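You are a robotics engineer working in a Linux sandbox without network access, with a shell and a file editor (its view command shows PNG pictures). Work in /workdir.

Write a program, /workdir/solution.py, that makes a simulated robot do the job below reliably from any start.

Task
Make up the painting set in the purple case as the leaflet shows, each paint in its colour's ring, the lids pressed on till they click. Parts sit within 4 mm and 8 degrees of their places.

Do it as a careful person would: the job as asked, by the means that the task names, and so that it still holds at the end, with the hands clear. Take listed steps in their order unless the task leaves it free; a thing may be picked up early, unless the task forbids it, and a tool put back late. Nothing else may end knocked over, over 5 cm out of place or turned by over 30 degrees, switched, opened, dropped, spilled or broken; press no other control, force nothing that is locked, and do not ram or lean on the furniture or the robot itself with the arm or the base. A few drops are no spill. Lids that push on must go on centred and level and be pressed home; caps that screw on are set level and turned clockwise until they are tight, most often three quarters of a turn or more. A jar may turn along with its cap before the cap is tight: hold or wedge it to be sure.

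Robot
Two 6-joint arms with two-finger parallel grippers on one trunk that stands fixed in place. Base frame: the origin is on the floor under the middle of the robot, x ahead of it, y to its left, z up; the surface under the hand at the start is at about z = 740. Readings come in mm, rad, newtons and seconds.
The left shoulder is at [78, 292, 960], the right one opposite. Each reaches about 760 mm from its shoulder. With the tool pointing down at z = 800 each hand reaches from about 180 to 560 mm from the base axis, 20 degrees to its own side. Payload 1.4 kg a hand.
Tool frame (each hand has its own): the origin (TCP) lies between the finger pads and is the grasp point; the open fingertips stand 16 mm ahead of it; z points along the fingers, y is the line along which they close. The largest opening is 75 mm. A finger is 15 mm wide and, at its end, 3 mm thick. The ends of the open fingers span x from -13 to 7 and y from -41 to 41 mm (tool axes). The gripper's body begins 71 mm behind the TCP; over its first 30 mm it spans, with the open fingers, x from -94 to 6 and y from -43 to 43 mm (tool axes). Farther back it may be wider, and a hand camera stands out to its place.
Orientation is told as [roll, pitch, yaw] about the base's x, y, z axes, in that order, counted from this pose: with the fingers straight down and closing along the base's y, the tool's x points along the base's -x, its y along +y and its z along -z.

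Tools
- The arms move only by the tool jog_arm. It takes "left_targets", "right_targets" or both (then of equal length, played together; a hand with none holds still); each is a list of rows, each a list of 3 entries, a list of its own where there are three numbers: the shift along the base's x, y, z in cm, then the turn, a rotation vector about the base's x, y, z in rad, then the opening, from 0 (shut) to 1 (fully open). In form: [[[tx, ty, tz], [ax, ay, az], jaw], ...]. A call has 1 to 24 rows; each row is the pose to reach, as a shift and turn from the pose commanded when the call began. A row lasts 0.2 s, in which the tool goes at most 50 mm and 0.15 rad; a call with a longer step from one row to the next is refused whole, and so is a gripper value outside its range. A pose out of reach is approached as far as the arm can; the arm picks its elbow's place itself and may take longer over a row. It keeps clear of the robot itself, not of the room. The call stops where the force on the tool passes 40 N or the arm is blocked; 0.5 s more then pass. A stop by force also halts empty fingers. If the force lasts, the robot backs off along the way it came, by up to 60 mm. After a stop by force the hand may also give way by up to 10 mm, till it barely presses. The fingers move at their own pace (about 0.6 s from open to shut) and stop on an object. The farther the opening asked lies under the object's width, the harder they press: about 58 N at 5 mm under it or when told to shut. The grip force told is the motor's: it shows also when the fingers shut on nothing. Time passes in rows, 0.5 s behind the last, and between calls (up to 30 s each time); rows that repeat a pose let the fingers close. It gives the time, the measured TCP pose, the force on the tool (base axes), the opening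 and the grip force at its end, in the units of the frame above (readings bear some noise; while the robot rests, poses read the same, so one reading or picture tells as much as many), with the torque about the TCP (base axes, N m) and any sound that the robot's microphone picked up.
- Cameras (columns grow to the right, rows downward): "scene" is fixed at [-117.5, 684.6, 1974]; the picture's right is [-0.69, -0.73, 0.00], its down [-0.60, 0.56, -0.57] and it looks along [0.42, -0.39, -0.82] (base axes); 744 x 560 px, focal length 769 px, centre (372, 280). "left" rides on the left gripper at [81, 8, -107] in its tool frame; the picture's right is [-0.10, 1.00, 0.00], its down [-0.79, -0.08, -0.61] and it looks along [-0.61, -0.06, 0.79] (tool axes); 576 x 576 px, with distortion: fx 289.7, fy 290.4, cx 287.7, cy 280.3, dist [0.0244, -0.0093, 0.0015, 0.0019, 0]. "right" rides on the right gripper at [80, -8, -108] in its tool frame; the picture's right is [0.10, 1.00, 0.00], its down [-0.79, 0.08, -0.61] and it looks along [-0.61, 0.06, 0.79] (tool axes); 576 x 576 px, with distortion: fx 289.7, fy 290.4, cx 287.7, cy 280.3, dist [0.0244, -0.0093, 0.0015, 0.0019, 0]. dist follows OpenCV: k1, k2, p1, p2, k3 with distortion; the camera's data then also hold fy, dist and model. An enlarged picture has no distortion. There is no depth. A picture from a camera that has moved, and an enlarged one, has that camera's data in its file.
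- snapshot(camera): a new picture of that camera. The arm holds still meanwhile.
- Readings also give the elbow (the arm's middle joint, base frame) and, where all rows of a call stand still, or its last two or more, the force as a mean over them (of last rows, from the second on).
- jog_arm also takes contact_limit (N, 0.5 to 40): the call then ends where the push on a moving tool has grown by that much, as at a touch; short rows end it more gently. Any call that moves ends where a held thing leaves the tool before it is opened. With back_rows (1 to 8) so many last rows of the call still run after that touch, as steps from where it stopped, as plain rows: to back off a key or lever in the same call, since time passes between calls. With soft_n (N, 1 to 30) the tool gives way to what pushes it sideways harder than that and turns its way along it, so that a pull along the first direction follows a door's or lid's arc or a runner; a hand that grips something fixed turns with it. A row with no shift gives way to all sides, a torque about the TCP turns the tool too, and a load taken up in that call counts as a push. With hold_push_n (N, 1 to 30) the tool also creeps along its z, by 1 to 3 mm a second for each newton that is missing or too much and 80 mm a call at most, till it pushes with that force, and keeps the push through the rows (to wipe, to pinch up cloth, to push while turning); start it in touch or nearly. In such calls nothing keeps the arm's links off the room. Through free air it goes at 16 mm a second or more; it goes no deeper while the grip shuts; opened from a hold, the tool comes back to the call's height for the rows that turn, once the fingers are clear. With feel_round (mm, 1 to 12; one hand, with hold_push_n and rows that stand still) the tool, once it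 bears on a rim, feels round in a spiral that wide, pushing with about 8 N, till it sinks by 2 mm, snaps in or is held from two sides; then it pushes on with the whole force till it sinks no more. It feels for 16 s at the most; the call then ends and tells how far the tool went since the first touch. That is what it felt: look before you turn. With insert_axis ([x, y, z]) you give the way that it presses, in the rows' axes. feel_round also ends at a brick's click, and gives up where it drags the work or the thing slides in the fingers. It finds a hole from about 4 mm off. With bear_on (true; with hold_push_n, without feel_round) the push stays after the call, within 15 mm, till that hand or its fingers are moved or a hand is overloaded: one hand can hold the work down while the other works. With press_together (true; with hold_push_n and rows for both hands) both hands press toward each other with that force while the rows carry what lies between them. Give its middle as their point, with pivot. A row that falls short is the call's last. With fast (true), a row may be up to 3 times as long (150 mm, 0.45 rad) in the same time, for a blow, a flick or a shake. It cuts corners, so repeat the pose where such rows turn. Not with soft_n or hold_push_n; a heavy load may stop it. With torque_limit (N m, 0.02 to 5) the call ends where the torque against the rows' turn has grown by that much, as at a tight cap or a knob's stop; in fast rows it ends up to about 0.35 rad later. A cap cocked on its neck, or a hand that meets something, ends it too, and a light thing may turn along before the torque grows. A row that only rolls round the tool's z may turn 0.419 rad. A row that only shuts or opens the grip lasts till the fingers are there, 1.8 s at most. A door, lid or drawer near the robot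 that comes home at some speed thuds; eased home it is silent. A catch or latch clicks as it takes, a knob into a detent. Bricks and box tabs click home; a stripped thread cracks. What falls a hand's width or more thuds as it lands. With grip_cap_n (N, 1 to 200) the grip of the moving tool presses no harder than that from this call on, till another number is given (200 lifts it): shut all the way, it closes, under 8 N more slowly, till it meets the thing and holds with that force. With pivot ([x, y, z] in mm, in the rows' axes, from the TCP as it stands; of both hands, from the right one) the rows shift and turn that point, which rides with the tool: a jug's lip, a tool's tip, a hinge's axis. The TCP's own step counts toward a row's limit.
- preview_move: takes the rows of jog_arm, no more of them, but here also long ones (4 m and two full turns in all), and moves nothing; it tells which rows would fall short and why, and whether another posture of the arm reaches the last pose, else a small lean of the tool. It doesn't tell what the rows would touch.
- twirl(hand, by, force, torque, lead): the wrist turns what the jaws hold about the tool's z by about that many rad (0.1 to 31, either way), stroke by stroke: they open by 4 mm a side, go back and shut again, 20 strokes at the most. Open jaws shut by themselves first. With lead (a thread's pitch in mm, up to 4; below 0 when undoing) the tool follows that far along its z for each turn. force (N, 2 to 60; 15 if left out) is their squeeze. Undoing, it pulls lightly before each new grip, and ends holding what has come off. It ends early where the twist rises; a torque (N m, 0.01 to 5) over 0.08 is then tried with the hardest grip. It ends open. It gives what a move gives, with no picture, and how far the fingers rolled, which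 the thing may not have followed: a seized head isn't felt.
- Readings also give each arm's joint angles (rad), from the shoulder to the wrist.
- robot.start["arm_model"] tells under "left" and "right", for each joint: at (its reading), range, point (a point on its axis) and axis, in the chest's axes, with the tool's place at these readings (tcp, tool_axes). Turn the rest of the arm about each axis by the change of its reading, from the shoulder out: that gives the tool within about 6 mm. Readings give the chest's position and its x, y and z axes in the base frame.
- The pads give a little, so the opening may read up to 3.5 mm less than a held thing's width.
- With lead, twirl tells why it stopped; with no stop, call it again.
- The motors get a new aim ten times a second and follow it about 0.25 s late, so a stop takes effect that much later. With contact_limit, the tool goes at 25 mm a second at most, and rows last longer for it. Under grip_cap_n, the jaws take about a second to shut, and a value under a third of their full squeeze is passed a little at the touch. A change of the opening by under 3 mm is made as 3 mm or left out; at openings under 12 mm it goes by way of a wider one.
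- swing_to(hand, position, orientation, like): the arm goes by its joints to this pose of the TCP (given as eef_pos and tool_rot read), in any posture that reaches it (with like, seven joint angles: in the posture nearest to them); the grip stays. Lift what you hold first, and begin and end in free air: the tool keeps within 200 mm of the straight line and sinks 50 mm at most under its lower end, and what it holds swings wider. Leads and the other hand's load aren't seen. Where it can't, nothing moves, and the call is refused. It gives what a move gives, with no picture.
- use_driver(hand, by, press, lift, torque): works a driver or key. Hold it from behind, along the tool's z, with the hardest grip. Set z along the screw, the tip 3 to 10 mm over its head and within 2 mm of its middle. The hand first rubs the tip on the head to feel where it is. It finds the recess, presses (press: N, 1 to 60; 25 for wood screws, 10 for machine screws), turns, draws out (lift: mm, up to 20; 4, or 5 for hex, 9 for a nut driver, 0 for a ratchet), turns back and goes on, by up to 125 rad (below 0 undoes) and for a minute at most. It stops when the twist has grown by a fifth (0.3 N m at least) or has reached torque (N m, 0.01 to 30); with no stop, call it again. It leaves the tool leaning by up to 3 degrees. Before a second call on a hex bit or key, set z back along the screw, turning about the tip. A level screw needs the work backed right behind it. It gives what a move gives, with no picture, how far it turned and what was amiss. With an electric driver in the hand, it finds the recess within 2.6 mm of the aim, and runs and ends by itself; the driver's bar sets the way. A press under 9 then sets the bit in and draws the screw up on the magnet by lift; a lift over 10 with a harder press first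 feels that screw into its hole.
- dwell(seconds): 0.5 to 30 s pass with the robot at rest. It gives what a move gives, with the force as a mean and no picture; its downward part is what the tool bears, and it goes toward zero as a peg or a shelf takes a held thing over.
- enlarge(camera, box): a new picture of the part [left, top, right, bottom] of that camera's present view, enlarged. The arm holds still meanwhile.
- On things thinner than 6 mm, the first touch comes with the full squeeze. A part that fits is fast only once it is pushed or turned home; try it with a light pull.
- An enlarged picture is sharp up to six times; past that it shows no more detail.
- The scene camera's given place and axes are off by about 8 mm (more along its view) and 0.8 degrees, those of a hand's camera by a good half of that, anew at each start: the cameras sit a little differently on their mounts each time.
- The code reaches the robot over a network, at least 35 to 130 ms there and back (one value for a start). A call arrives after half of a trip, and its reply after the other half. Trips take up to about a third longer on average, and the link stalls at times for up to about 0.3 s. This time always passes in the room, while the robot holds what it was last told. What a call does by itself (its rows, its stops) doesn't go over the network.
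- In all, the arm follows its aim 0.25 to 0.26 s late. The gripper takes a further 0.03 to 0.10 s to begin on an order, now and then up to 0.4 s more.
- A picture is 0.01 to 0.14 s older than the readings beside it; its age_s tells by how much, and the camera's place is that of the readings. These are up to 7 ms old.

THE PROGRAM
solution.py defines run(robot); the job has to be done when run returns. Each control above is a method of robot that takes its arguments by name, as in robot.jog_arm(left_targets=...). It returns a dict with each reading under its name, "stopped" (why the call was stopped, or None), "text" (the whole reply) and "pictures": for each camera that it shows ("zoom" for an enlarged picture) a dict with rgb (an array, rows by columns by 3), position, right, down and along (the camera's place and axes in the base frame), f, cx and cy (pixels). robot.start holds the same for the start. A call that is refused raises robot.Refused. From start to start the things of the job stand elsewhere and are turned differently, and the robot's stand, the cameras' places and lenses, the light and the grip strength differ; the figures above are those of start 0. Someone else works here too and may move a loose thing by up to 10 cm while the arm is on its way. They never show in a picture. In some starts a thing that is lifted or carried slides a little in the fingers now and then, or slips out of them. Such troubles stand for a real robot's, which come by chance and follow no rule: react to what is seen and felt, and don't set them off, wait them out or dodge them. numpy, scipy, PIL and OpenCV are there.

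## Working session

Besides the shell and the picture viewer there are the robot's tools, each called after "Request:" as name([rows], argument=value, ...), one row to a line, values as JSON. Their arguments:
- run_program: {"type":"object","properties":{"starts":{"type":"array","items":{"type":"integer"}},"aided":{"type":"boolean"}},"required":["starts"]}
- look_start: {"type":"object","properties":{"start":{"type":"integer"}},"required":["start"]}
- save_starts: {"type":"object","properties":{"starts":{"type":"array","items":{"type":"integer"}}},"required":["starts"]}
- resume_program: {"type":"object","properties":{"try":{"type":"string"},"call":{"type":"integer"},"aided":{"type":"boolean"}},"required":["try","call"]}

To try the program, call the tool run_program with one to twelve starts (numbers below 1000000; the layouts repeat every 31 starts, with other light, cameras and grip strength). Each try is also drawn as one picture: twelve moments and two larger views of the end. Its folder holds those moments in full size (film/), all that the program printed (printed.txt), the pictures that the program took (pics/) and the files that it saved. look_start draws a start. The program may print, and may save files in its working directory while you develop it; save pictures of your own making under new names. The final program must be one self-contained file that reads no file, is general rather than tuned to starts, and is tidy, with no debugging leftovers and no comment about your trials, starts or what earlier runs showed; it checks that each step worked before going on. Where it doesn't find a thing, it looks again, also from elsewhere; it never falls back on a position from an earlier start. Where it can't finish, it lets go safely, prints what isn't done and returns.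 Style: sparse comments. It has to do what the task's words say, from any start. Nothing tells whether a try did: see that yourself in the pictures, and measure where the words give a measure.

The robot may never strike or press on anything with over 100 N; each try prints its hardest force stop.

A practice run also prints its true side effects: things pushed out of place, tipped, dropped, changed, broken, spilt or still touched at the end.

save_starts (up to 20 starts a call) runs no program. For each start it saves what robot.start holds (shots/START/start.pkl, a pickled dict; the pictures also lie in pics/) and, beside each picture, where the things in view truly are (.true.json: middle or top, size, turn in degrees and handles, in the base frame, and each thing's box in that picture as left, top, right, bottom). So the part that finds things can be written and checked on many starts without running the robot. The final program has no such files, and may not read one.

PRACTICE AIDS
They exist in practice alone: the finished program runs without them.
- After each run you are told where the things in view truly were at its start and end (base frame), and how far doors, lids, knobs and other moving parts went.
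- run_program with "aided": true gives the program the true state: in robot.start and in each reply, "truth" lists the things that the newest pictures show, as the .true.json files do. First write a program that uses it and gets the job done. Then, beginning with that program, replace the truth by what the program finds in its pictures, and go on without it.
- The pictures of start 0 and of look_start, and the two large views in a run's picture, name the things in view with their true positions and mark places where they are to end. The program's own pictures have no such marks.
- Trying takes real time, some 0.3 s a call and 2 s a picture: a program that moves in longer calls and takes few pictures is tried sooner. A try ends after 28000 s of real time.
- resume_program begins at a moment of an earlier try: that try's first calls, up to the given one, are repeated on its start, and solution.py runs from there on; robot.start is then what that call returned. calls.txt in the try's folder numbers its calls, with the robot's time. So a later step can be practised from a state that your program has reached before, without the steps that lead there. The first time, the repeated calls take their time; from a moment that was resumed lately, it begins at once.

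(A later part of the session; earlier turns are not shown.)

```bash
cd /workdir && cat src/35_gripper.py src/40_arm.py
```

```text
# A finger's corners in the tool frame, with y counted outward from its pad.
FINGER_BACK = np.array([[5.7, 2.7, 16.0], [5.7, 7.0, -10.5], [5.7, 24.3, -51.5]])
FINGER_PAD = np.array([[5.3, 0.2, 16.5], [-6.5, 0.1, 16.2], [-18.5, 0.1, 2.5], [-46, 1.9, -27.5]])


def on_finger(P, side, opening):
    return (np.asarray(P, float) + [0, opening / 2, 0]) * [1, side, 1]


def finger_room(held, opening):
    """How far the fingers stay above the foot of a part that they hold."""
    corners = np.concatenate([on_finger(np.r_[FINGER_PAD, FINGER_BACK], side, opening) for side in (-1, 1)])
    return apply(inv(held), corners)[:, 2].min()


def along_line(corners, step):
    s = np.r_[0, np.cumsum(norm(np.diff(corners, axis=0)))]
    t = np.linspace(0, s[-1], int(s[-1] / step) + 2)
    return vec(*[np.interp(t, s, c) for c in corners.T])


def hide_gripper(view, mount, margin):
    view.hidden[:] = 0
    grow = margin * view.f / 130
    tip = np.r_[FINGER_BACK[:2], FINGER_PAD[:3]]
    base = np.r_[FINGER_BACK[1:], FINGER_PAD[2:], [[5.7, 28, -64], [-70, 2, -58], [5.7, 0, -64]]]
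    for side in (-1, 1):
        for P in (tip, base):
            view.hide(view.project(mount, on_finger(P, side, view.opening)), grow)
    view.hide(view.project(mount, [[x, y, z] for y in (-66, 66) for x, z in ((6, -53), (10, -125))]), grow)


def align_fingers(view, mount, reaches):
    """Fits the camera's pose in the tool frame to the fingers' outlines; gives it and its information matrix."""
    parts = []
    for side in (-1, 1):
        for line, inward in ((FINGER_BACK, (0, -1, 0)), (FINGER_PAD, (0, 1, 0)),
                             (np.array([[5.5, 0.9, 16.4], [5.5, 1.9, 16.4]]), (0, 0, -1))):
            P = on_finger(along_line(line, 1.5 if len(line) > 2 else 0.2), side, view.opening)
            P = P[1:-1][(P[1:-1, 2] > -40) & (P[1:-1, 0] > -36)]
            parts.append((P, unit(np.gradient(P, axis=0)), np.tile(np.multiply(inward, [1, side, 1]), (len(P), 1))))
    P, along, inward = [np.concatenate(p) for p in zip(*parts)]
    first, H = mount, None
    for reach in reaches:
        u, n = view.normals(mount, P, along, inward)
        offset, strength, _, behind = scan(view, u, n, reach, lambda c: -np.minimum(c.max(2), 4.7))
        ok = (strength > 0.2) & (abs(chroma(behind)).max(1) < 0.2)
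        if ok.sum() < 40:
            return first, None
        g = view.slopes(mount, P[ok], n[ok])
        x, H, r = robust_step(-np.c_[g, np.cross(P[ok] - mount[:3, 3], g)], offset[ok], stiffness(4, 0.4),
                              between(mount, first), max(0.5, reach / 5))
        mount = nudged(mount, x)
    return mount, H / 6 if (abs(r) < 1).sum() > 0.45 * len(P) else None


def hide_arm(view, cam, frames):
    ball = np.r_[np.eye(3), -np.eye(3), unit(np.indices((2, 2, 2)).reshape(3, -1).T - 0.5)]
    joints = list(frames[:5, :3, 3]) + list(apply(frames[5], [[-44, 0, -70], [0, 0, -20]]))
    for A, B in zip(joints, joints[1:]):
        P = np.r_[A + 55 * ball, B + 55 * ball]
        if ((P - cam[:3, 3]) @ cam[:3, 2]).min() > 30:
            view.hide(view.project(cam, P))


def hand_points(mount):
    """Points on the hand's outside, and for each the way it goes along y as the fingers open."""
    finger = [along_line(line, step) for line, step in (
        (np.r_[FINGER_BACK, [[5.7, 28, -64]]], 6), (np.array([[5.7, 0, 16.3], [5.7, 0, -40]]), 8),
        (np.array([[5.7, 2.7, 16.3], [-7, 2.7, 16.3], [-19, 5, 2.5], [-72, 20, -56]]), 6),
        (np.array([[5.7, 0, 16.3], [-7, 0, 16.3], [-19, 0, 2.5], [-72, 2, -56]]), 8))]
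    finger = np.concatenate(finger)
    body = [along_line(np.array([[x, -45, z], [x, 45, z]]), 15) for x, z in ((7, -56), (7, -100), (-94, -71))]
    body.append(np.array([[-85, y, z] for y in (-35, 35) for z in (-120, -180, -240)]))
    camera = [apply(mount, along_line(np.array([[-14, -10, z], [14, -10, z]]), 7)) for z in (1, -10, -22)]
    camera.append(apply(mount, [[x, 12, z] for x in (-14, 14) for z in (1, -22)]))
    fixed = np.concatenate(body + camera)
    return (np.r_[finger, finger * [1, -1, 1], fixed],
            np.r_[np.ones(len(finger)), -np.ones(len(finger)), np.zeros(len(fixed))])


LOW = np.array([-2.58, -1.53, 0.27, -1.53, 0.06, -2.05])
HIGH = np.array([3.0, 2.05, 3.05, 1.53, 3.08, 2.05])
TOOL = np.array([44.0, 0.0, 166.3])
PARKED = np.array([-1.75, -0.5, 2.0, 1.5, np.pi / 2, 0.0])
STRAIGHT, FOLD = np.arctan2(60, 245), np.array([0, -0.489, 1, -0.511, 0, 0])
FLEX = np.array([0.0, 0.036, 0.023, 0.64, 1.25, 0.0]) * DEG
# The box that carries the arms, and balls (x, y, z, radius) that cover the open left hand; the first two are its fingers.
PLATFORM = np.array([[-76.0, -440, 795], [162, 440, 860]])
BALLS = np.array([(-3, 32, 1, 20), (-3, -32, 1, 20), (0, 47, -47, 19), (0, -47, -47, 19), (-79, 47, -66, 22),
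                  (-79, -47, -66, 22), (-38, 23, -57, 39), (-38, -23, -57, 39), (89, 10, -123, 16), (-30, 9, -172, 46)])


def root(hand):
    return np.array([60.0, 300.0 * SIDE[hand], 960.0])


def links(hand, q):
    s = SIDE[hand]
    steps = [pose(root(hand), rz(-s * q[..., 0])), pose((20, 0, 0), ry(q[..., 1])), pose((0, 0, 264), ry(q[..., 2])),
             pose((-60, 0, 245), ry(q[..., 3])), pose((0, 0, 74), rx(-s * (q[..., 4] - np.pi / 2))),
             pose(R=rz(-s * q[..., 5])) @ pose(TOOL)]
    for i in range(1, 6):
        steps[i] = steps[i - 1] @ steps[i]
    return steps


def forward(hand, q):
    return links(hand, q)[-1]


def inverse(hand, T):
    """Joint angles for tool poses, and by how many mm the stretched arm would overreach them."""
    s, R = SIDE[hand], T[..., :3, :3]
    w = T[..., :3, 3] - R @ TOOL - root(hand)
    azimuth = np.arctan2(w[..., 1], w[..., 0])
    M = rz(-azimuth) @ R
    pitch, side = np.arctan2(M[..., 0, 2], M[..., 2, 2]) % (2 * np.pi), -np.arcsin(M[..., 1, 2].clip(-1, 1))
    N = rx(-side) @ ry(-pitch) @ M
    u, v = norm(w[..., :2]) - 20 - 74 * np.sin(pitch), w[..., 2] - 74 * np.cos(pitch)
    upper, fore = 264.0, np.hypot(60, 245)
    bend = np.arccos(((u * u + v * v - upper ** 2 - fore ** 2) / (2 * upper * fore)).clip(-1, 1))
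    q2 = np.arctan2(u, v) - np.arctan2(fore * np.sin(bend), upper + fore * np.cos(bend))
    q3 = bend + STRAIGHT
    q = vec(-s * azimuth, q2, q3, pitch - q2 - q3, np.pi / 2 - s * side, -s * np.arctan2(N[..., 1, 0], N[..., 0, 0]))
    return q, upper + fore - np.hypot(u, v)


def flex(hand, q):
    """How far the links' weight bends each joint beyond its reading."""
    L = links(hand, q)
    joints = [T[..., :3, 3] for T in L]
    middles = [(A + B) / 2 for A, B in zip(joints[1:4], joints[2:5])]
    middles += [(L[4] @ [0, 0, 20, 1])[..., :3], (L[5] @ [-39, 0, -96, 1])[..., :3]]
    bent = np.zeros(q.shape)
    for j in range(1, 5):
        lever = sum(w * (p - joints[j]) for p, w in zip(middles[j - 1:], (11.8, 9.8, 4.4, 3.9, 5.9)[j - 1:]))
        axis = -SIDE[hand] * L[j][..., :3, 0] if j == 4 else L[j][..., :3, 1]
        bent[..., j] = (np.cross(lever, -UP) * axis).sum(-1) / 1000 * FLEX[j]
    return bent


def crowding(hand, T, opening):
    """By how many mm a read tool pose must go forward for the hand to clear the platform and the arm's column."""
    P = apply(T, BALLS[:, :3] * [1, SIDE[hand], 1])
    shut = SIDE[hand] * (37.5 - np.maximum(opening, 50) / 2)[..., None] * T[..., :3, 1]
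    P[..., :2, :] -= np.stack([shut, -shut], -2)
    x, y, z = np.moveaxis(P, -1, 0)
    r, (_, _, low), (front, half, top) = BALLS[:, 3], *PLATFORM

    def ahead(radius, aside):
        return np.sqrt((radius ** 2 - aside ** 2).clip(0)) - 5 * (aside - radius).clip(0)

    platform = front + ahead(r, np.hypot((abs(y) - half).clip(0), np.maximum(z - top, low - z).clip(0)))
    column = root(hand)[0] + ahead(r + 64, np.hypot(abs(y) - 300, (z - root(hand)[2]).clip(0)))
    return (np.maximum(platform, column) - x).max(-1).clip(0)


def behind_platform(eye, rays):
    t = [(corner + way * 6 - eye) / rays for corner, way in zip(PLATFORM, (-1, 1))]
    return np.minimum(*t).max(-1).clip(0) < np.maximum(*t).min(-1)


def attitude(heading, tilt=0.0, lean=0.0):
    """The tool's axes: facing `heading`, the closing line leaning, the fingers tilted forward about it."""
    return rz(heading) @ rx(lean) @ ry(-tilt) @ DOWN


def polar(hand, T):
    """A tool pose as radius, azimuth, height, heading off the azimuth, tilt and lean of the closing line."""
    d, R = T[:3, 3] - root(hand), T[:3, :3] @ DOWN
    azimuth, heading = np.arctan2(d[1], d[0]), np.arctan2(-R[0, 1], R[1, 1])
    return np.array([norm(d[:2]), azimuth, T[2, 3], wrap(heading - azimuth), np.arctan2(R[2, 0], R[2, 2]),
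                     np.arcsin(R[2, 1])])


def from_polar(hand, c):
    r, azimuth, z, heading, tilt, lean = np.moveaxis(c, -1, 0)
    p = vec(r * np.cos(azimuth) + root(hand)[0], r * np.sin(azimuth) + root(hand)[1], z)
    return pose(p, attitude(azimuth + heading, tilt, lean))


def sweep(hand, A, B, n):
    """Poses from A to B, straight but for keeping off the arm's base; what is level at both ends stays level."""
    c = np.linspace(polar(hand, A), polar(hand, B), n)
    d = np.linspace(A[:2, 3], B[:2, 3], n) - root(hand)[:2]
    c[:, 0], c[:, 1] = np.maximum(norm(d), min(c[0, 0], c[-1, 0], 400)), np.arctan2(d[:, 1], d[:, 0])
    return from_polar(hand, c)


class Calibration:
    """A Kalman filter for the arms' true joint zeros, bases and camera mounts, the scene camera and the case."""
    PART = {"left": slice(0, 17), "right": slice(17, 34), "scene": slice(34, 40), "case": slice(40, 43)}

    def __init__(self, mounts):
        self.mounts = mounts
        arm = np.r_[np.array([1.8, 0.6, 0.8, 3, 2.5, 2.5]) * DEG, 24, 22, 3, 0.25 * DEG, 0.35 * DEG,
                    [4.5] * 3, [0.4 * DEG] * 3]
        self.cov = np.diag(np.r_[arm, arm, [12.0] * 3, [1.0 * DEG] * 3, 0, 0, 0] ** 2)
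        self.x = np.zeros(43)
        self.x[[1, 18]], self.x[[10, 27]] = 0.65 * DEG, -1.0 * DEG

    def of(self, name, x=None):
        return (self.x if x is None else x)[self.PART[name]]

    def base(self, hand, x=None):
        return nudged(pose(root(hand)), np.r_[self.of(hand, x)[6:11], 0]) @ pose(-root(hand))

    def offsets(self, hand, q, x=None):
        return self.of(hand, x)[:6] + flex(hand, q)

    def shortfall(self, hand, q, x=None):
        """The reach, in mm, that the nearly straight arm lacks; it goes with the wrist's offset."""
        return abs(209 * self.of(hand, x)[3] * np.cos(q[..., 0]) + 2.5)

    def tool(self, hand, q, x=None):
        q = q + self.offsets(hand, q, x)
        bend = q[..., 2] - STRAIGHT
        truly = np.sqrt(bend ** 2 + (self.shortfall(hand, q, x) / 129) ** 2 / (bend ** 2 + 0.0155))
        return self.base(hand, x) @ forward(hand, q + (truly - bend)[..., None] * FOLD)

    def joints(self, hand, T):
        """Joint readings for true tool poses, and how many mm of reach are left there."""
        q, spare = inverse(hand, inv(self.base(hand)) @ T)
        short, truly = self.shortfall(hand, q), q[..., 2] - STRAIGHT
        u = np.maximum(truly ** 2 + 0.0155, short / 64.5)
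        bend = np.sqrt(np.maximum((u + np.sqrt((u ** 2 - (short / 64.5) ** 2).clip(0))) / 2 - 0.0155, 0.0144))
        q = q + (bend - truly)[..., None] * FOLD
        return q - self.offsets(hand, q), spare - np.maximum(short - 1, 1)

    def mount(self, hand, x=None):
        return nudged(self.mounts[hand], self.of(hand, x)[11:])

    def camera(self, view, x=None):
        if view.name == "scene":
            return nudged(view.given, self.of("scene", x))
        read = view.given @ inv(self.mounts[view.name])
        return self.tool(view.name, view.q, x) @ inv(forward(view.name, view.q)) @ read @ self.mount(view.name, x)

    def case(self, x=None):
        return flat(*self.of("case", x))

    def loosen_case(self, mm):
        self.cov[40:, 40:] += np.diag([mm, mm, mm / 120]) ** 2

    def learn(self, name, predict, seen, information, noise):
        """Takes in a seen pose; gives how many spreads it lay off the prediction."""
        cov = np.linalg.inv(information + stiffness(100, 30)) + np.linalg.inv(noise)
        x = self.x
        for _ in range(3):
            T = predict(x)
            J = np.zeros((6, len(x)))
            for i in np.r_[self.PART[name], self.PART["case"]]:
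                J[:, i] = between(T, predict(x + 1e-5 * (np.arange(len(x)) == i))) / 1e-5
            off = between(T, seen) + J @ (x - self.x)
            S = J @ self.cov @ J.T + cov
            surprise = np.sqrt(off @ np.linalg.solve(S, off) / 6)
            gain = self.cov @ J.T @ np.linalg.inv(S + cov * max(surprise ** 2 / 4 - 1, 0))
            x = self.x + gain @ off
        self.x, self.cov = x, self.cov - gain @ J @ self.cov
        self.cov = (self.cov + self.cov.T) / 2
        return surprise
```

```bash
cd /workdir && cat src/50_rig.py src/55_world.py
```

```text
class Setback(Exception):
    """A step did not turn out as planned."""


class Refusal(Setback):
    pass


class Rig:
    """Moves the arms and takes pictures in true, calibrated coordinates.

    The joints are soft: they stop short of their aim by LAG, and a force is made by aiming past the pose.
    Each joint is brought to a fine pose from one known side, from SLACK away."""
    LAG = np.array([2.8, 8.0, 3.0, 2.0, 3.5, 3.0]) / 1000
    SLACK = np.array([14.0, 26.0, 18.0, 18.0, 14.0, 14.0]) / 1000
    CREEP = np.array([1, 0.6, 0.35, 0.17, 0.05, 0])
    GIVE = 1 / np.array([80.0, 75.0, 80.0, 10.0, 10.0, 10.0]) + FLEX

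    def __init__(self, robot):
        self.robot, self.pictures, self.clicks = robot, robot.start["pictures"], 0
        self.take(robot.start)
        self.aim, self.jaw = dict(self.read), dict.fromkeys(SIDE, 75.0)
        self.white = {name: View(picture).white for name, picture in self.pictures.items()}
        self.cal = Calibration({hand: inv(self.read[hand]) @ given_pose(self.pictures[hand]) for hand in SIDE})
        self.way, self.miss = np.ones(6), np.zeros(6)

    def take(self, state):
        self.state = state
        turns = {hand: Rotation.from_euler("xyz", state[hand + "_tool_rot"]).as_matrix() for hand in SIDE}
        self.read = {hand: pose(state[hand + "_eef_pos"], turns[hand] @ DOWN) for hand in SIDE}

    def order(self, control, arguments):
        try:
            self.take(control(**arguments))
        except self.robot.Refused as refusal:
            raise Refusal(f"a move was refused: {refusal}")
        self.clicks += "snap" in self.state["text"]
        return self.state["stopped"]

    def settle(self, hand, stop=None):
        """Takes the aim back to where the arm stands, as a move that was cut short leaves it unknown."""
        self.aim[hand] = self.read[hand]
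        with contextlib.suppress(Refusal):
            self.order(self.robot.swing_to, self.posture(hand, inverse(hand, self.aim[hand])[0]))
        if stop:
            raise Setback(stop)

    def q(self, hand):
        return np.delete(self.state[hand + "_joint angles"], 2)

    def opening(self, hand):
        return self.state[hand + "_opening"]

    def tool(self, hand):
        q = self.q(hand)
        return self.cal.tool(hand, q) @ inv(forward(hand, q)) @ self.read[hand]

    def sent(self, hand):
        return inverse(hand, self.aim[hand])[0]

    def joints(self, hand, T, least=0.3):
        """Joint angles for tool poses, drawn in to keep `least` mm of reach and the wrist's range, and off the trunk."""
        q, spare = self.cal.joints(hand, T)
        inward = unit((root(hand) - T[..., :3, 3]) * [1, 1, 0])
        ahead = crowding(hand, forward(hand, q), self.opening(hand))
        shift = inward * (least - spare).clip(0)[..., None] + vec(ahead, 0, 0)
        for _ in range(8):
            q = self.cal.joints(hand, pose(shift) @ T)[0]
            shift = shift + inward * 130 * (q[..., 3:4] - HIGH[3]).clip(0)
        return q.clip(LOW, HIGH)

    @staticmethod
    def posture(hand, q):
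        T = forward(hand, q)
        return dict(hand=hand, position=T[:3, 3].tolist(), like=np.insert(q, 2, 0).tolist(),
                    orientation=Rotation.from_matrix(T[:3, :3] @ DOWN).as_euler("xyz").tolist())

    def go(self, hand, q):
        """Goes to a posture through free air, row by row where a swing is refused."""
        try:
            stop = self.order(self.robot.swing_to, self.posture(hand, q))
        except Refusal:
            note("SWING REFUSED")  # dev
            return self.play(hand, np.linspace(self.sent(hand), q, 16))
        self.aim[hand] = forward(hand, q)
        if stop:
            self.settle(hand, stop)

    def play(self, hand, rows, jaws=None, **options):
        """Goes through rows of joint angles."""
        jaws = np.broadcast_to(self.jaw[hand] if jaws is None else jaws, len(rows)).clip(0, 75)
        todo = list(zip(forward(hand, np.clip(rows, LOW, HIGH)), jaws))
        while todo:
            first, aim, targets = self.aim[hand], self.aim[hand], []
            while todo and len(targets) < 24 and norm(between(first, aim)[3:]) < 2.3:
                x, self.jaw[hand] = between(aim, todo[0][0]), todo[0][1]
                steps = int(max(norm(x[:3]) / 49.5, norm(x[3:]) / 0.145)) + 1
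                aim, todo = nudged(aim, x / steps), todo[steps == 1:]
                x = between(first, aim)
                targets.append([(x[:3] / 10).tolist(), x[3:].tolist(), float(self.jaw[hand] / 75)])
            stop = self.order(self.robot.jog_arm, {hand + "_targets": targets, **options})
            self.aim[hand] = aim
            if stop or "out of reach" in self.state["text"]:
                note("STOP" if stop else "OUT OF REACH", self.state["text"][-200:])  # dev
                self.settle(hand, stop)

    def route(self, hand, stations, step):
        """Rows from the present command through true tool poses, eased in and out at each."""
        rows, share = [self.sent(hand)], np.linspace(0, 1, 41)
        stations = [self.tool(hand)] + list(stations)
        room = [np.clip(self.cal.joints(hand, T)[1], 0.3, 12) for T in stations]
        room[1:-1] = np.maximum(room[1:-1], min(room[0], room[-1]) + 2)
        for A, B, ends in zip(stations, stations[1:], zip(room, room[1:])):
            q = self.joints(hand, sweep(hand, A, B, len(share)), np.interp(share, (0, 1), ends))
            lead = np.where((len(rows) == 1) & (abs(q[20] - q[0]) > 0.005), np.sign(q[20] - q[0]) * self.LAG, rows[-1] - q[0])
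            q = (q + (1 - share[:, None]) ** 2 * lead).clip(LOW, HIGH)
            dense = forward(hand, q)
            moves = np.array([between(S, T) for S, T in zip(dense, dense[1:])])
            cost = np.max([norm(moves[:, :3]) / step, norm(moves[:, 3:]) / 0.14, abs(np.diff(q, axis=0)).max(1) / 0.18], 0)
            cost = np.r_[0, np.cumsum(cost + 1e-6)]
            k = np.arange(int(cost[-1] + 2.2)) + 0.5
            marks = np.cumsum(np.minimum(np.minimum(k, k[::-1]) / 2.2, 1))
            rows += list(vec(*[np.interp(marks / marks[-1] * cost[-1], cost, c) for c in q.T]))
        return np.array(rows[1:])

    def move(self, hand, *stations, jaw=None, step=45.0, rest=0):
        rows = self.route(hand, stations, step)
        self.play(hand, np.r_[rows, np.tile(rows[-1], (rest, 1))], jaw)

    def arrive(self, hand, *stations, jaw=None, step=45.0):
        """Creeps onto the last pose from the sides that a descent from there keeps; gives whether it got there."""
        q = self.joints(hand, raised(stations[-1], np.array([0, -10])))
        self.way = np.where(q[1] - q[0] < -0.002, -1, 1)
        rows = self.route(hand, stations, step)
        blend = np.linspace(0, 1, min(len(rows), 4) + 1)[1:, None]
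        rows[-len(blend):] += blend * self.way * (self.LAG - self.SLACK)
        self.play(hand, np.r_[rows, q[0] + self.way * (self.LAG - self.SLACK * self.CREEP[:, None])], jaw)
        off = between(self.tool(hand), self.cal.tool(hand, q[0]))
        self.miss = off.clip(-8, 8) * [0.7, 0.7, 0.7, 0, 0, 0]
        return norm(off[:3]) < 15

    def descent(self, hand, T, top):
        """Rows that come straight down onto T from `top` mm above it, after `arrive`."""
        heights = np.r_[top + np.array([0, 0, -0.5, -1.5, -3]), np.linspace(top - 5, 2, max(int(top / 9), 1) + 1), 0.5, 0]
        fade = np.r_[1, self.CREEP, np.zeros(len(heights))][:len(heights), None]
        return self.joints(hand, raised(nudged(T, self.miss), heights)) + self.way * (self.LAG - self.SLACK * fade)

    def led(self, rows):
        """Rows that go on from a descent, each joint led by its lag in the way that it turns."""
        way, out = self.way, []
        for before, q in zip(rows, rows[1:]):
            way = np.where(abs(q - before) > 0.002, np.sign(q - before), way)
            out.append(q + way * self.LAG)
        return np.array(out)

    def push(self, hand, q, point, force):
        """The change of aim that makes a point of the tool bear on things with this force, in N."""
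        q = q[..., None, :]
        lever = (forward(hand, q + 1e-4 * np.eye(6)) - forward(hand, q)) @ np.r_[point, 1] / 0.1
        return self.GIVE * (lever[..., :3] @ force[..., None])[..., 0]

    def grip(self, hand, force):
        """Shuts the fingers with the aim taken back to where the arm stands, as their motion frees its joints."""
        self.play(hand, [inverse(hand, self.read[hand])[0]] * 2, [self.jaw[hand], 0], grip_cap_n=force)

    def look(self, name, box=None):
        height, width = self.pictures[name]["rgb"].shape[:2]
        reply = self.robot.enlarge(camera=name, box=[float(b) for b in (box or (0, 0, width, height))])
        view = View(reply["pictures"]["zoom"], name, self.white[name])
        self.white[name] = view.white
        if name == "scene":
            for hand in SIDE:
                hide_arm(view, self.cal.camera(view), self.cal.base(hand) @ np.array(links(hand, self.q(hand))))
        else:
            view.q, view.opening = self.q(name), self.opening(name)
            self.read[name] = view.given @ inv(self.cal.mounts[name])
            hide_gripper(view, self.cal.mount(name), 1.5)
        cam = self.cal.camera(view)
        view.hidden |= behind_platform(cam[:3, 3], view.rays(cam, vec(*np.meshgrid(*map(np.arange, view.size)))))
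        return view

    def look_at(self, name, points):
        """An enlarged picture that takes in these points."""
        p = self.pictures[name]
        cam = nudged(given_pose(p), self.cal.of("scene")) if name == "scene" else \
            self.tool(name) @ self.cal.mount(name)
        v = apply(inv(cam), points)
        size = np.array(p["rgb"].shape[1::-1])
        u = (p["f"] * v[:, :2] / np.maximum(v[:, 2:], 1) + [p["cx"], p["cy"]]).clip(0, size)
        half = size / 2 * max((np.ptp(u, axis=0) / size).max(), 1 / 6)
        middle = ((u.max(0) + u.min(0)) / 2).clip(half, size - half)
        return self.look(name, [*(middle - half), *(middle + half)])


COUNTS = {"lid": len(PAINTS), "brush": len(SLOTS)}
LID_ON, BRUSH_REST = FLOOR + 20.5, 12.0


def home(model, place):
    """Where a part ends, in the case's frame."""
    return flat(*{**FIGURES, **PAINTS, **SLOTS}[place], 0, LID_ON if model.name == "lid" else FLOOR)


class Part:
    """`pose` is None while it is not known where the part lies; `near` is where it was last."""

    def __init__(self, model):
        self.model, self.pose, self.place, self.near = model, None, None, None
        self.setbacks, self.tried = 0, []

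    def lose(self):
        if self.pose is not None:
            self.near, self.pose, self.place = self.xy, None, None

    @property
    def xy(self):
        return self.pose[:2, 3]

    @property
    def range(self):
        return min(norm(self.xy - root(hand)[:2]) for hand in SIDE)

    def wariness(self, T):
        """A cost for tool poses that are turned like those which have failed on this part."""
        return sum(3 * np.exp(10 * ((T[:, :3, :3] * R).sum((1, 2)) - 3)) for R in self.tried)


def level(T, z=None):
    return flat(*T[:2, 3], yaw_of(T), T[2, 3] if z is None else z)


def rectangle(x0, x1, y0, y1):
    return np.array([[x0, y0, 0], [x1, y0, 0], [x1, y1, 0], [x0, y1, 0]], float)


def disc(radius):
    n = int(radius)
    return (norm(vec(*np.mgrid[-n:n + 1, -n:n + 1])) <= radius).astype(np.uint8)


class World:
    """The table as seen so far: its bare places, the leaflet, the brushes' rest and the parts."""
    LOW, HIGH, CELL = np.array([0.0, -800.0]), np.array([1100.0, 900.0]), 2.0

    def __init__(self, cal):
        self.cal, self.rests, self.leaflet = cal, {}, None
        self.kit = [Part(model) for name, model in MODELS.items() for _ in range(COUNTS.get(name, 1))]
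        self.grid = vec(*np.meshgrid(*[np.arange(a, b, self.CELL) for a, b in zip(self.LOW, self.HIGH)]))
        self.seen, self.green, self.pale, self.dark = np.zeros((4,) + self.grid.shape[:2], bool)
        self.mat = np.zeros(self.grid.shape[:2], np.float32)

    @property
    def parts(self):
        return [p for p in self.kit if p.pose is not None]

    def cell(self, P):
        return (P[..., :2] - self.LOW) / self.CELL

    def on_case(self, P, margin=0.0):
        case = self.cal.case()
        return (abs((P[..., :2] - case[:2, 3]) @ case[:2, :2]) < [160 + margin, 104 + margin]).all(-1)

    def behind_leaflet(self, P):
        if self.leaflet is None:
            return np.full(P.shape[:-1], -1.0)
        Q = (P[..., :2] - self.leaflet[:2, 3]) @ self.leaflet[:2, :2]
        return np.where(abs(Q[..., 1]) < 225, Q[..., 0], -1.0)

    def chart(self, view, cam):
        logs, shown, P = view.plan_view(cam, TABLE, self.LOW, self.HIGH, self.CELL)
        shown &= norm(P[..., :2] - cam[:2, 3]) < 2.2 * (cam[2, 3] - TABLE)
        light, plain = logs.mean(-1) - view.light, abs(greenness(logs) - 0.02) < 0.065
        self.seen |= shown
        self.green |= shown & table_green(logs)
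        self.pale |= shown & plain & (light > -0.7)
        self.dark |= shown & plain & (light < -0.8)
        dark = cv2.morphologyEx((self.dark & ~self.green).astype(np.float32), cv2.MORPH_OPEN, disc(5))
        self.mat = 3 * cv2.morphologyEx(dark, cv2.MORPH_CLOSE, disc(20))

    def unseen(self, xy):
        """How many cells round a spot have not shown in any picture."""
        return (~self.seen & (norm(self.grid - xy) < 150)).sum()

    def find_leaflet(self):
        """Its foot is the long border between the table and paper behind the case."""
        side = (self.pale & ~self.green).astype(np.float32)[::2, ::2] - self.green[::2, ::2]
        P = self.grid[::2, ::2]
        d = P - self.cal.case()[:2, 3]
        allowed = (d[..., 0] > 120) & (d[..., 0] < 420) & (abs(d[..., 1]) < 160)
        best = 0.45
        for yaw in np.arange(-14, 15, 2) * DEG:
            Q = vec(*np.meshgrid(np.arange(-80, 81, 4), np.arange(-216, 217, 4))) @ rz(yaw)[:2, :2]
            template = (np.sign(Q[..., 0]) * (abs(Q) < [18, 205]).all(-1)).astype(np.float32)
            score = cv2.filter2D(side, -1, template / abs(template).sum()) * allowed
            if score.max() > best:
                best, self.leaflet = score.max(), flat(*P.reshape(-1, 2)[score.argmax()], yaw)

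    def grounds(self, model, xy):
        """The heights at which the foot of a part may lie here, the likeliest first."""
        if self.on_case(xy):
            under = [(p.model, self.pose_of(p)) for p in self.parts if p.place]
            return [TABLE + FOAM] + [T[2, 3] + m.height for m, T in under if norm(T[:2, 3] - xy) < 22]
        z = TABLE + float(sample(self.mat, self.cell(xy)[None, None])[0, 0])
        return [TABLE + BRUSH_REST, z] if model.name == "brush" else [z]

    def ground(self, model, T):
        return min(self.grounds(model, T[:2, 3]), key=lambda z: abs(z - T[2, 3]))

    def heights(self, without=None):
        """How high things stand over the table, cell by cell."""
        H = np.maximum(self.mat, (1.8 * self.behind_leaflet(self.grid)).clip(0, 320).astype(np.float32))

        def draw(T, P, height):
            cv2.fillPoly(H, [np.round(self.cell(apply(T, P)) * 8).astype(np.int32)], float(height), shift=3)

        for T in self.rests.values():
            draw(T, rectangle(-22, 22, -45, 51), 5)
            draw(T, rectangle(-22, 22, -40, -26), 14)
            draw(T, rectangle(-22, 22, 28, 42), 14)
        case = self.cal.case()
        draw(case, rectangle(-160, 160, -104, 104), RIM)
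        draw(case, rectangle(-153, 153, -97, 97), FOAM)
        for slot in SLOTS:
            draw(case, lifted(CASE.holes[slot], 0), FLOOR)
        for part in sorted(self.parts, key=lambda p: self.pose_of(p)[2, 3] + p.model.height):
            if part is not without:
                T = self.pose_of(part)
                draw(T, lifted(part.model.rim, 0), T[2, 3] - TABLE + part.model.height + 1)
        return H

    def pose_of(self, part):
        return self.cal.case() @ home(part.model, part.place) if part.place else part.pose

    def clearance(self, H, P):
        """The least height of each set of points over the map H."""
        i = self.cell(P).round().astype(int)
        under = H[i[..., 1].clip(0, H.shape[0] - 1), i[..., 0].clip(0, H.shape[1] - 1)]
        return (P[..., 2] - TABLE - under).min(-1)

    def bare_spots(self, H, radius):
        bare = cv2.morphologyEx(self.green.astype(np.uint8), cv2.MORPH_CLOSE, disc(16)) & (H == 0)
        room = cv2.distanceTransform(bare.astype(np.uint8), cv2.DIST_L2, 5)[::5, ::5] * self.CELL
        P = self.grid[::5, ::5]
        room[(P[..., 0] > 660) | (abs(P[..., 1]) > 600)] = 0
        spots = []
        while room.max() > radius:
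            spots.append(P.reshape(-1, 2)[np.minimum(room, radius + 35).argmax()])
            room[norm(P - spots[-1]) < 45] = 0
        return np.reshape(spots, (-1, 2))

    def loose(self, name=None):
        return [p for p in self.parts if not p.place and name in (None, p.model.name)]

    def lost(self, name=None):
        return [p for p in self.kit if p.pose is None and name in (None, p.model.name)]

    def places(self, name):
        """The places that are ready for such a part."""
        taken = [p.place for p in self.kit if p.model.name == name]
        pots = [p.place for p in self.kit if p.place and p.model.name in PAINTS]
        return [p for p in {"brush": SLOTS, "lid": pots}.get(name, [name]) if p not in taken]

    def put(self, part, T):
        """Takes note of where a part lies, and of the rest under a brush."""
        part.pose = level(T)
        if part.model.name == "brush" and not self.on_case(part.xy, 20) and T[2, 3] > TABLE + BRUSH_REST - 4:
            self.rests[part] = part.pose

    def absorb(self, fit):
        """Takes a sighting as the known part nearest to it, or as one that was missing."""
        T, name = fit.pose, fit.model.name
        here = [p for p in self.loose() if norm(p.xy - T[:2, 3]) < (30 if p.model is fit.model else 20)]
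        same = [p for p in here if p.model is fit.model] + self.lost(name)
        if name not in COUNTS and fit.share > 0.7:
            same += self.loose(name)
        if same:
            for part in here:
                part.lose()
            self.put(same[0], T)
```

```bash
cd /workdir && cat src/57_plan.py
```

```text
HEADINGS = np.arange(36) * 10 * DEG
TILTS = np.array([0, 10, 19, 27, 34, 40, 45, 49, 52, 55, 58, 60, -14, -26, -36]) * DEG
PAD = resample(np.array([[5.7, 16.3], [-6.5, 16.3], [-46, -27.5], [5.7, -27.5]]), 0.5)
# A grip is rated with the whole pad and with parts of it, as the hand may stand high or off its mark.
SPANS = np.array([[-1, 1], [-1, 0.4], [-0.4, 1], [-1.2, 0], [0, 1.2]])
STOPOVER, STRETCHED = 9.0, 8.0
RELEASE = 8.0


def pad_span(tilt, height):
    """From the TCP: the pad's lowest level, and how far back and ahead it reaches within `height` above that."""
    Q = np.insert(PAD, 1, 0, axis=1) @ attitude(0, tilt).T
    low = Q[:, 2].min()
    x = Q[Q[:, 2] <= low + height, 0]
    return low, x.min(), x.max()


def pinch(P, N, back, ahead):
    """For pads from x = back to ahead closing along y: the middle, the width and how askew the contacts push."""
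    inside = (P[:, 0] > back) & (P[:, 0] < ahead)
    if inside.sum() < 8:
        return 0.0, 0.0, np.pi
    P, N = P[inside], N[inside]
    touch = [s * P[:, 1] > (s * P[:, 1]).max() - 0.35 for s in (1, -1)]
    width, (a, b) = np.ptp(P[:, 1]), [P[t, 0] for t in touch]
    skew = np.arctan2(max(a.min() - b.max(), b.min() - a.max(), 0), width)
    slope = max(np.arcsin(max(N[t, 0].min(), -N[t, 0].max(), 0)) for t in touch)
    return (P[:, 1].max() + P[:, 1].min()) / 2, width, max(skew, 0.7 * slope)


class Grasps:
    """The ways to hold a part, as arrays; `pose` is the tool in the part's frame."""

    def __init__(self, model):
        rows = list(self.of_brush() if model.name == "brush" else self.of_upright(model))
        self.pose, self.heading, self.tilt, self.width, self.opening, self.cost = map(np.array, zip(*rows))
        if model.name == "brush":
            self.twins = pose((0, 0, 5)) @ pose(R=ry(np.arange(-6, 7) * 12 * DEG)) @ pose((0, 0, -5))
        else:
            n = model.symmetry or len(HEADINGS)
            self.twins = flat(0, 0, np.arange(n) * 2 * np.pi / n, 0)

    @staticmethod
    def of_brush():
        for i in (9, 27):
            for j, tilt in enumerate(TILTS[:8]):
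                low, back, ahead = pad_span(tilt, 4)
                for lean in np.arange(-4, 5) * 12 * DEG:
                    G = pose((0, 0, 5), rz(HEADINGS[i]) @ rx(lean)) @ pose((-(back + ahead) / 2, 0, -3.5 - low),
                                                                          attitude(0, tilt))
                    yield G, i, j, 10.0, 24.0, (lean / 0.5) ** 2

    @staticmethod
    def of_upright(model):
        rim, foot = resample(model.rim, 0.5), 3.0 if model.name == "lid" else 12.0 if model.name in PAINTS else 7.0
        for j, tilt in enumerate(TILTS):
            low, back, ahead = pad_span(tilt, min(model.height - 1.5 - foot, 9))
            _, far_back, far_ahead = pad_span(tilt, model.height + 2 - foot)
            half = min((ahead - back) / 2, 11)
            middle = back + half
            for i, heading in enumerate(HEADINGS):
                P, N = rim @ rz(heading)[:2, :2], outward(rim) @ rz(heading)[:2, :2]
                options = []
                for shift in np.arange(-9, 10, 1.5) if model.symmetry else (0,):
                    pinches = [pinch(P, N, *span) for span in shift + half * SPANS]
                    askew = np.array([p[2] for p in pinches]) / (DEG * np.array([18, 18, 18, 26, 26]))
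                    options.append(((askew ** 2).sum() + (shift / 12) ** 2, shift, *pinches[0][:2]))
                cost, shift, y, width = min(options)
                x = shift - middle
                swept = P[(P[:, 0] > x + far_back - 3) & (P[:, 0] < x + far_ahead + 3), 1]
                if cost < 4:
                    yield (pose(R=rz(heading)) @ pose((x, y, foot - low), attitude(0, tilt)), i, j, width,
                           min(2 * abs(swept - y).max() + 14, 75), cost + 2 * (tilt < 0))


class Move:
    """One pick and place: `grasp` is the tool in the part's frame; `goal` is a pose in the case or on the table."""

    def __init__(self, hand, grasps, i, goal, place, cost):
        self.hand, self.index, self.goal, self.place, self.cost = hand, i, goal, place, cost
        self.grasp, self.width, self.opening = grasps.pose[i], grasps.width[i], grasps.opening[i]


class Drag:
    """Shut fingertips, GAP mm over a part's top at `grasp` in its frame, bear on it and draw it along by `pull`."""
    GAP, STROKE, FORCE = 4.0, 13.0, 3.0
    index, opening, place = None, 0.0, None

    def __init__(self, hand, grasp, pull, cost):
        self.hand, self.grasp, self.pull, self.cost = hand, grasp, pull, cost


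class Planner:
    def __init__(self, world):
        self.world, self.cal = world, world.cal
        self.grasps = {}

    def points(self, hand, T, opening, margin=0.0):
        P, side = hand_points(self.cal.mount(hand))
        spread = (np.asarray(opening)[..., None] * side / 2)[..., None] * T[..., None, :3, 1]
        return apply(T, P) + spread - margin * (side == 0)[:, None] * UP

    def maps(self, part):
        H = self.world.heights(part)
        return H, cv2.dilate(H, disc(1.5)), cv2.dilate(H, disc(4))

    def strain(self, hand, T, opening, maps, margin=2.0):
        """The cost of standing at tool poses: infinite out of reach or in collision.

        All but the fingers keep `margin` mm over things."""
        shape, T = T.shape[:-2], T.reshape(-1, 4, 4)
        opening, cost = np.broadcast_to(opening, shape).ravel(), np.full(len(T), np.inf)
        q, spare = inverse(hand, inv(self.cal.base(hand)) @ T)
        i = np.flatnonzero((spare > 0.5) & (q > LOW - 0.15).all(1) & (q < HIGH + 0.15).all(1))
        q, spare[i] = self.cal.joints(hand, T[i])
        both = np.array([q, self.cal.joints(hand, raised(T[i], 50))[0]])
        room = np.delete(np.minimum(both - LOW, HIGH - both), 2, axis=2).min((0, 2), initial=9)
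        ok = (room > 0.03) & (spare[i] > 0.5) & (q[:, 2] < 2.6)
        ok &= (crowding(hand, forward(hand, both), opening[i]) == 0).all(0)
        eyes = (T[i] @ self.cal.mount(hand))[:, :3, 3] + np.array([0, 50])[:, None, None] * UP
        ok &= ~behind_platform(eyes, T[i, :3, 3] - [25, 0, 10] - eyes).any(0)
        i, room = i[ok], room[ok]
        for k in range(0, len(i), 2000):
            some = i[k:k + 2000]
            P = self.points(hand, T[some], opening[some], margin)
            tight, wide = [self.world.clearance(H, P) for H in maps[1:]]
            cost[some] = np.where(tight < 0, np.inf, 2.0 * (wide < 0) + (2 - tight).clip(0))
        tilt = np.arccos((-T[i, 2, 2]).clip(-1, 1))
        cost[i] += (tilt / 0.75) ** 4 + 4 * (1 - room / 0.25).clip(0) ** 2 + 6 * (1 - spare[i] / 20).clip(0) ** 3
        return cost.reshape(shape)

    def plan(self, part, places, busy=None, before=None):
        """The first move of the cheapest way into one of the places, by way of the table where need be."""
        model, case, maps = part.model, self.cal.case(), self.maps(part)
        if model.name not in self.grasps:
            self.grasps[model.name] = Grasps(model)
        g = self.grasps[model.name]
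        goals = np.concatenate([home(model, place) @ g.twins for place in places])
        around = [H + min(part.pose[2, 3] - self.world.ground(model, part.pose), 0) for H in maps]
        take, leave, target = {}, {}, {}
        for hand in SIDE:
            T = part.pose @ g.pose
            take[hand] = self.strain(hand, T, g.opening, around) + g.cost + 1.0 * (hand != busy) + part.wariness(T)
            if before:
                take[hand] += 8 * ((np.arange(len(T)) != before.index) | (hand != before.hand))
            kinds = np.flatnonzero((g.heading == 0) | bool(model.symmetry))
            T = raised(case @ goals, short_of_home(model))[:, None] @ g.pose[kinds]
            cost = 2 * self.strain(hand, T, g.width[kinds] + (2 if model.name == "brush" else RELEASE), maps, 4)
            tilt = TILTS[g.tilt[kinds]]
            cost += len(part.tried) * (tilt / 0.5) ** 2 + (tilt / DEG - 48).clip(0)
            leave[hand], target[hand] = np.full(len(g.pose), np.inf), np.zeros((len(g.pose), 2), int)
            if model.symmetry:
                leave[hand][kinds], target[hand][kinds, 0] = cost.min(0), cost.argmin(0)
            else:
                for n, k in enumerate(kinds):
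                    alike = g.tilt == g.tilt[k]
                    leave[hand][alike], target[hand][alike, 0] = cost[:, n].min(), cost[:, n].argmin()
                    target[hand][alike, 1] = g.heading[alike]
        moves = []
        for hand in SIDE:
            i = (take[hand] + leave[hand]).argmin()
            k, back = target[hand][i]
            moves.append(Move(hand, g, i, goals[k] @ flat(0, 0, -HEADINGS[back], 0), places[k // len(g.twins)],
                              take[hand][i] + leave[hand][i]))
        if min(m.cost for m in moves) > STOPOVER:
            moves += self.by_table(model, g, maps, take, leave)
        best, easiest = min(moves, key=lambda m: m.cost), min(cost.min() for cost in take.values())
        if model.name != "brush" and easiest > STRETCHED and (part.range > 620 or np.isinf(best.cost)):
            drag = min((self.drag(hand, part, around) for hand in SIDE), key=lambda m: m.cost + 2 * (m.hand != busy))
            best = drag if drag.cost < easiest + 3 else best
        return best if np.isfinite(best.cost) else None

    def by_table(self, model, g, maps, take, leave):
        spots = self.world.bare_spots(maps[0], model.radius + 12)
        if not len(spots):
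            return []
        turned = (np.arange(len(HEADINGS))[:, None] + g.heading) % len(HEADINGS)
        costs = {}
        for hand in SIDE:
            table = np.full((len(spots), len(HEADINGS), len(TILTS)), np.inf, np.float32)
            for j in set(g.tilt):
                alike = np.flatnonzero(g.tilt == j)
                i = alike[g.cost[alike].argmin()]
                T = flat(spots[:, :1], spots[:, 1:], HEADINGS - HEADINGS[g.heading[i]]) @ g.pose[i]
                table[:, :, j] = self.strain(hand, T, g.opening[alike].max(), maps)
            costs[hand] = table[:, turned, g.tilt]
        to_go = dict(leave)
        for _ in range(3):
            onward = np.min([(costs[h] + to_go[h] + g.cost).min(2) for h in SIDE], 0) + STOPOVER
            via = {h: (costs[h] + onward[..., None]).reshape(-1, len(g.pose)) for h in SIDE}
            to_go = {h: np.minimum(leave[h], via[h].min(0)) for h in SIDE}
        moves = []
        for hand in SIDE:
            total = take[hand] + via[hand].min(0)
            i = total.argmin()
            spot, k = divmod(via[hand][:, i].argmin(), len(HEADINGS))
            moves.append(Move(hand, g, i, flat(*spots[spot], HEADINGS[k]), None, total[i]))
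        return moves

    def refuge(self, hand, part, held):
        """The easiest pose on the table in which to set the held part down."""
        maps = self.maps(part)
        spots = self.world.bare_spots(maps[0], part.model.radius + 12)
        goals = np.r_[part.pose[None], flat(spots[:, :1], spots[:, 1:], HEADINGS).reshape(-1, 4, 4)]
        cost = self.strain(hand, goals @ inv(held), RELEASE + 2 * abs(held[1, 3]) + 2 * part.model.radius, maps)
        return goals[np.argmin(cost + norm(goals[:, :2, 3] - part.xy) / 100)]

    def drag(self, hand, part, maps):
        """The best way to draw a part toward an arm, if possible by its far edge. The hand lies on its side."""
        model, inward = part.model, unit((root(hand) - part.pose[:3, 3]) * [1, 1, 0])
        azimuth, slants = np.arctan2(-inward[1], -inward[0]), np.arange(45, 73, 3) * DEG
        R = np.concatenate([attitude(azimuth + s * np.pi / 2, 0, -s * slants) for s in (1, -1)])
        tips = R[:, :, 2] * 16.3 - R[:, :, 1] * np.sign(R[:, 2:, 1]) * 2.7
        rim, best = lifted(model.rim, 0) @ part.pose[:3, :3].T, Drag(hand, None, None, np.inf)
        for angle, (beyond, doubt) in itertools.product(np.array([0, 25, -25, 50, -50]) * DEG, ((5, 0), (2, 2), (-6, 7))):
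            pull = rz(angle) @ inward
            path = pose(np.linspace(0, 3 * Drag.STROKE, 5)[:, None] * pull)
            if self.world.clearance(maps[0], apply(path, part.pose[:3, 3] + 1.15 * rim + 1.5 * UP)).min() < 0:
                continue
            edge = (rim[abs(rim @ np.cross(UP, pull)) < 5] @ -pull).max()
            T = pose(part.pose[:3, 3] + UP * model.height - (edge + beyond) * pull - tips, R)
            cost = self.strain(hand, path[:, None] @ T, 0.0, maps, 4).max(0) + doubt + (angle / 0.5) ** 2 + part.wariness(T)
            if cost.min() < best.cost:
                best = Drag(hand, inv(part.pose) @ raised(T[cost.argmin()], Drag.GAP), pull, cost.min())
        return best


def short_of_home(model):
    """How far above its end a part is let go, so that the fingers stay off the case."""
    return 3.0 if model.name in FIGURES or model.name == "brush" else 0.0
```

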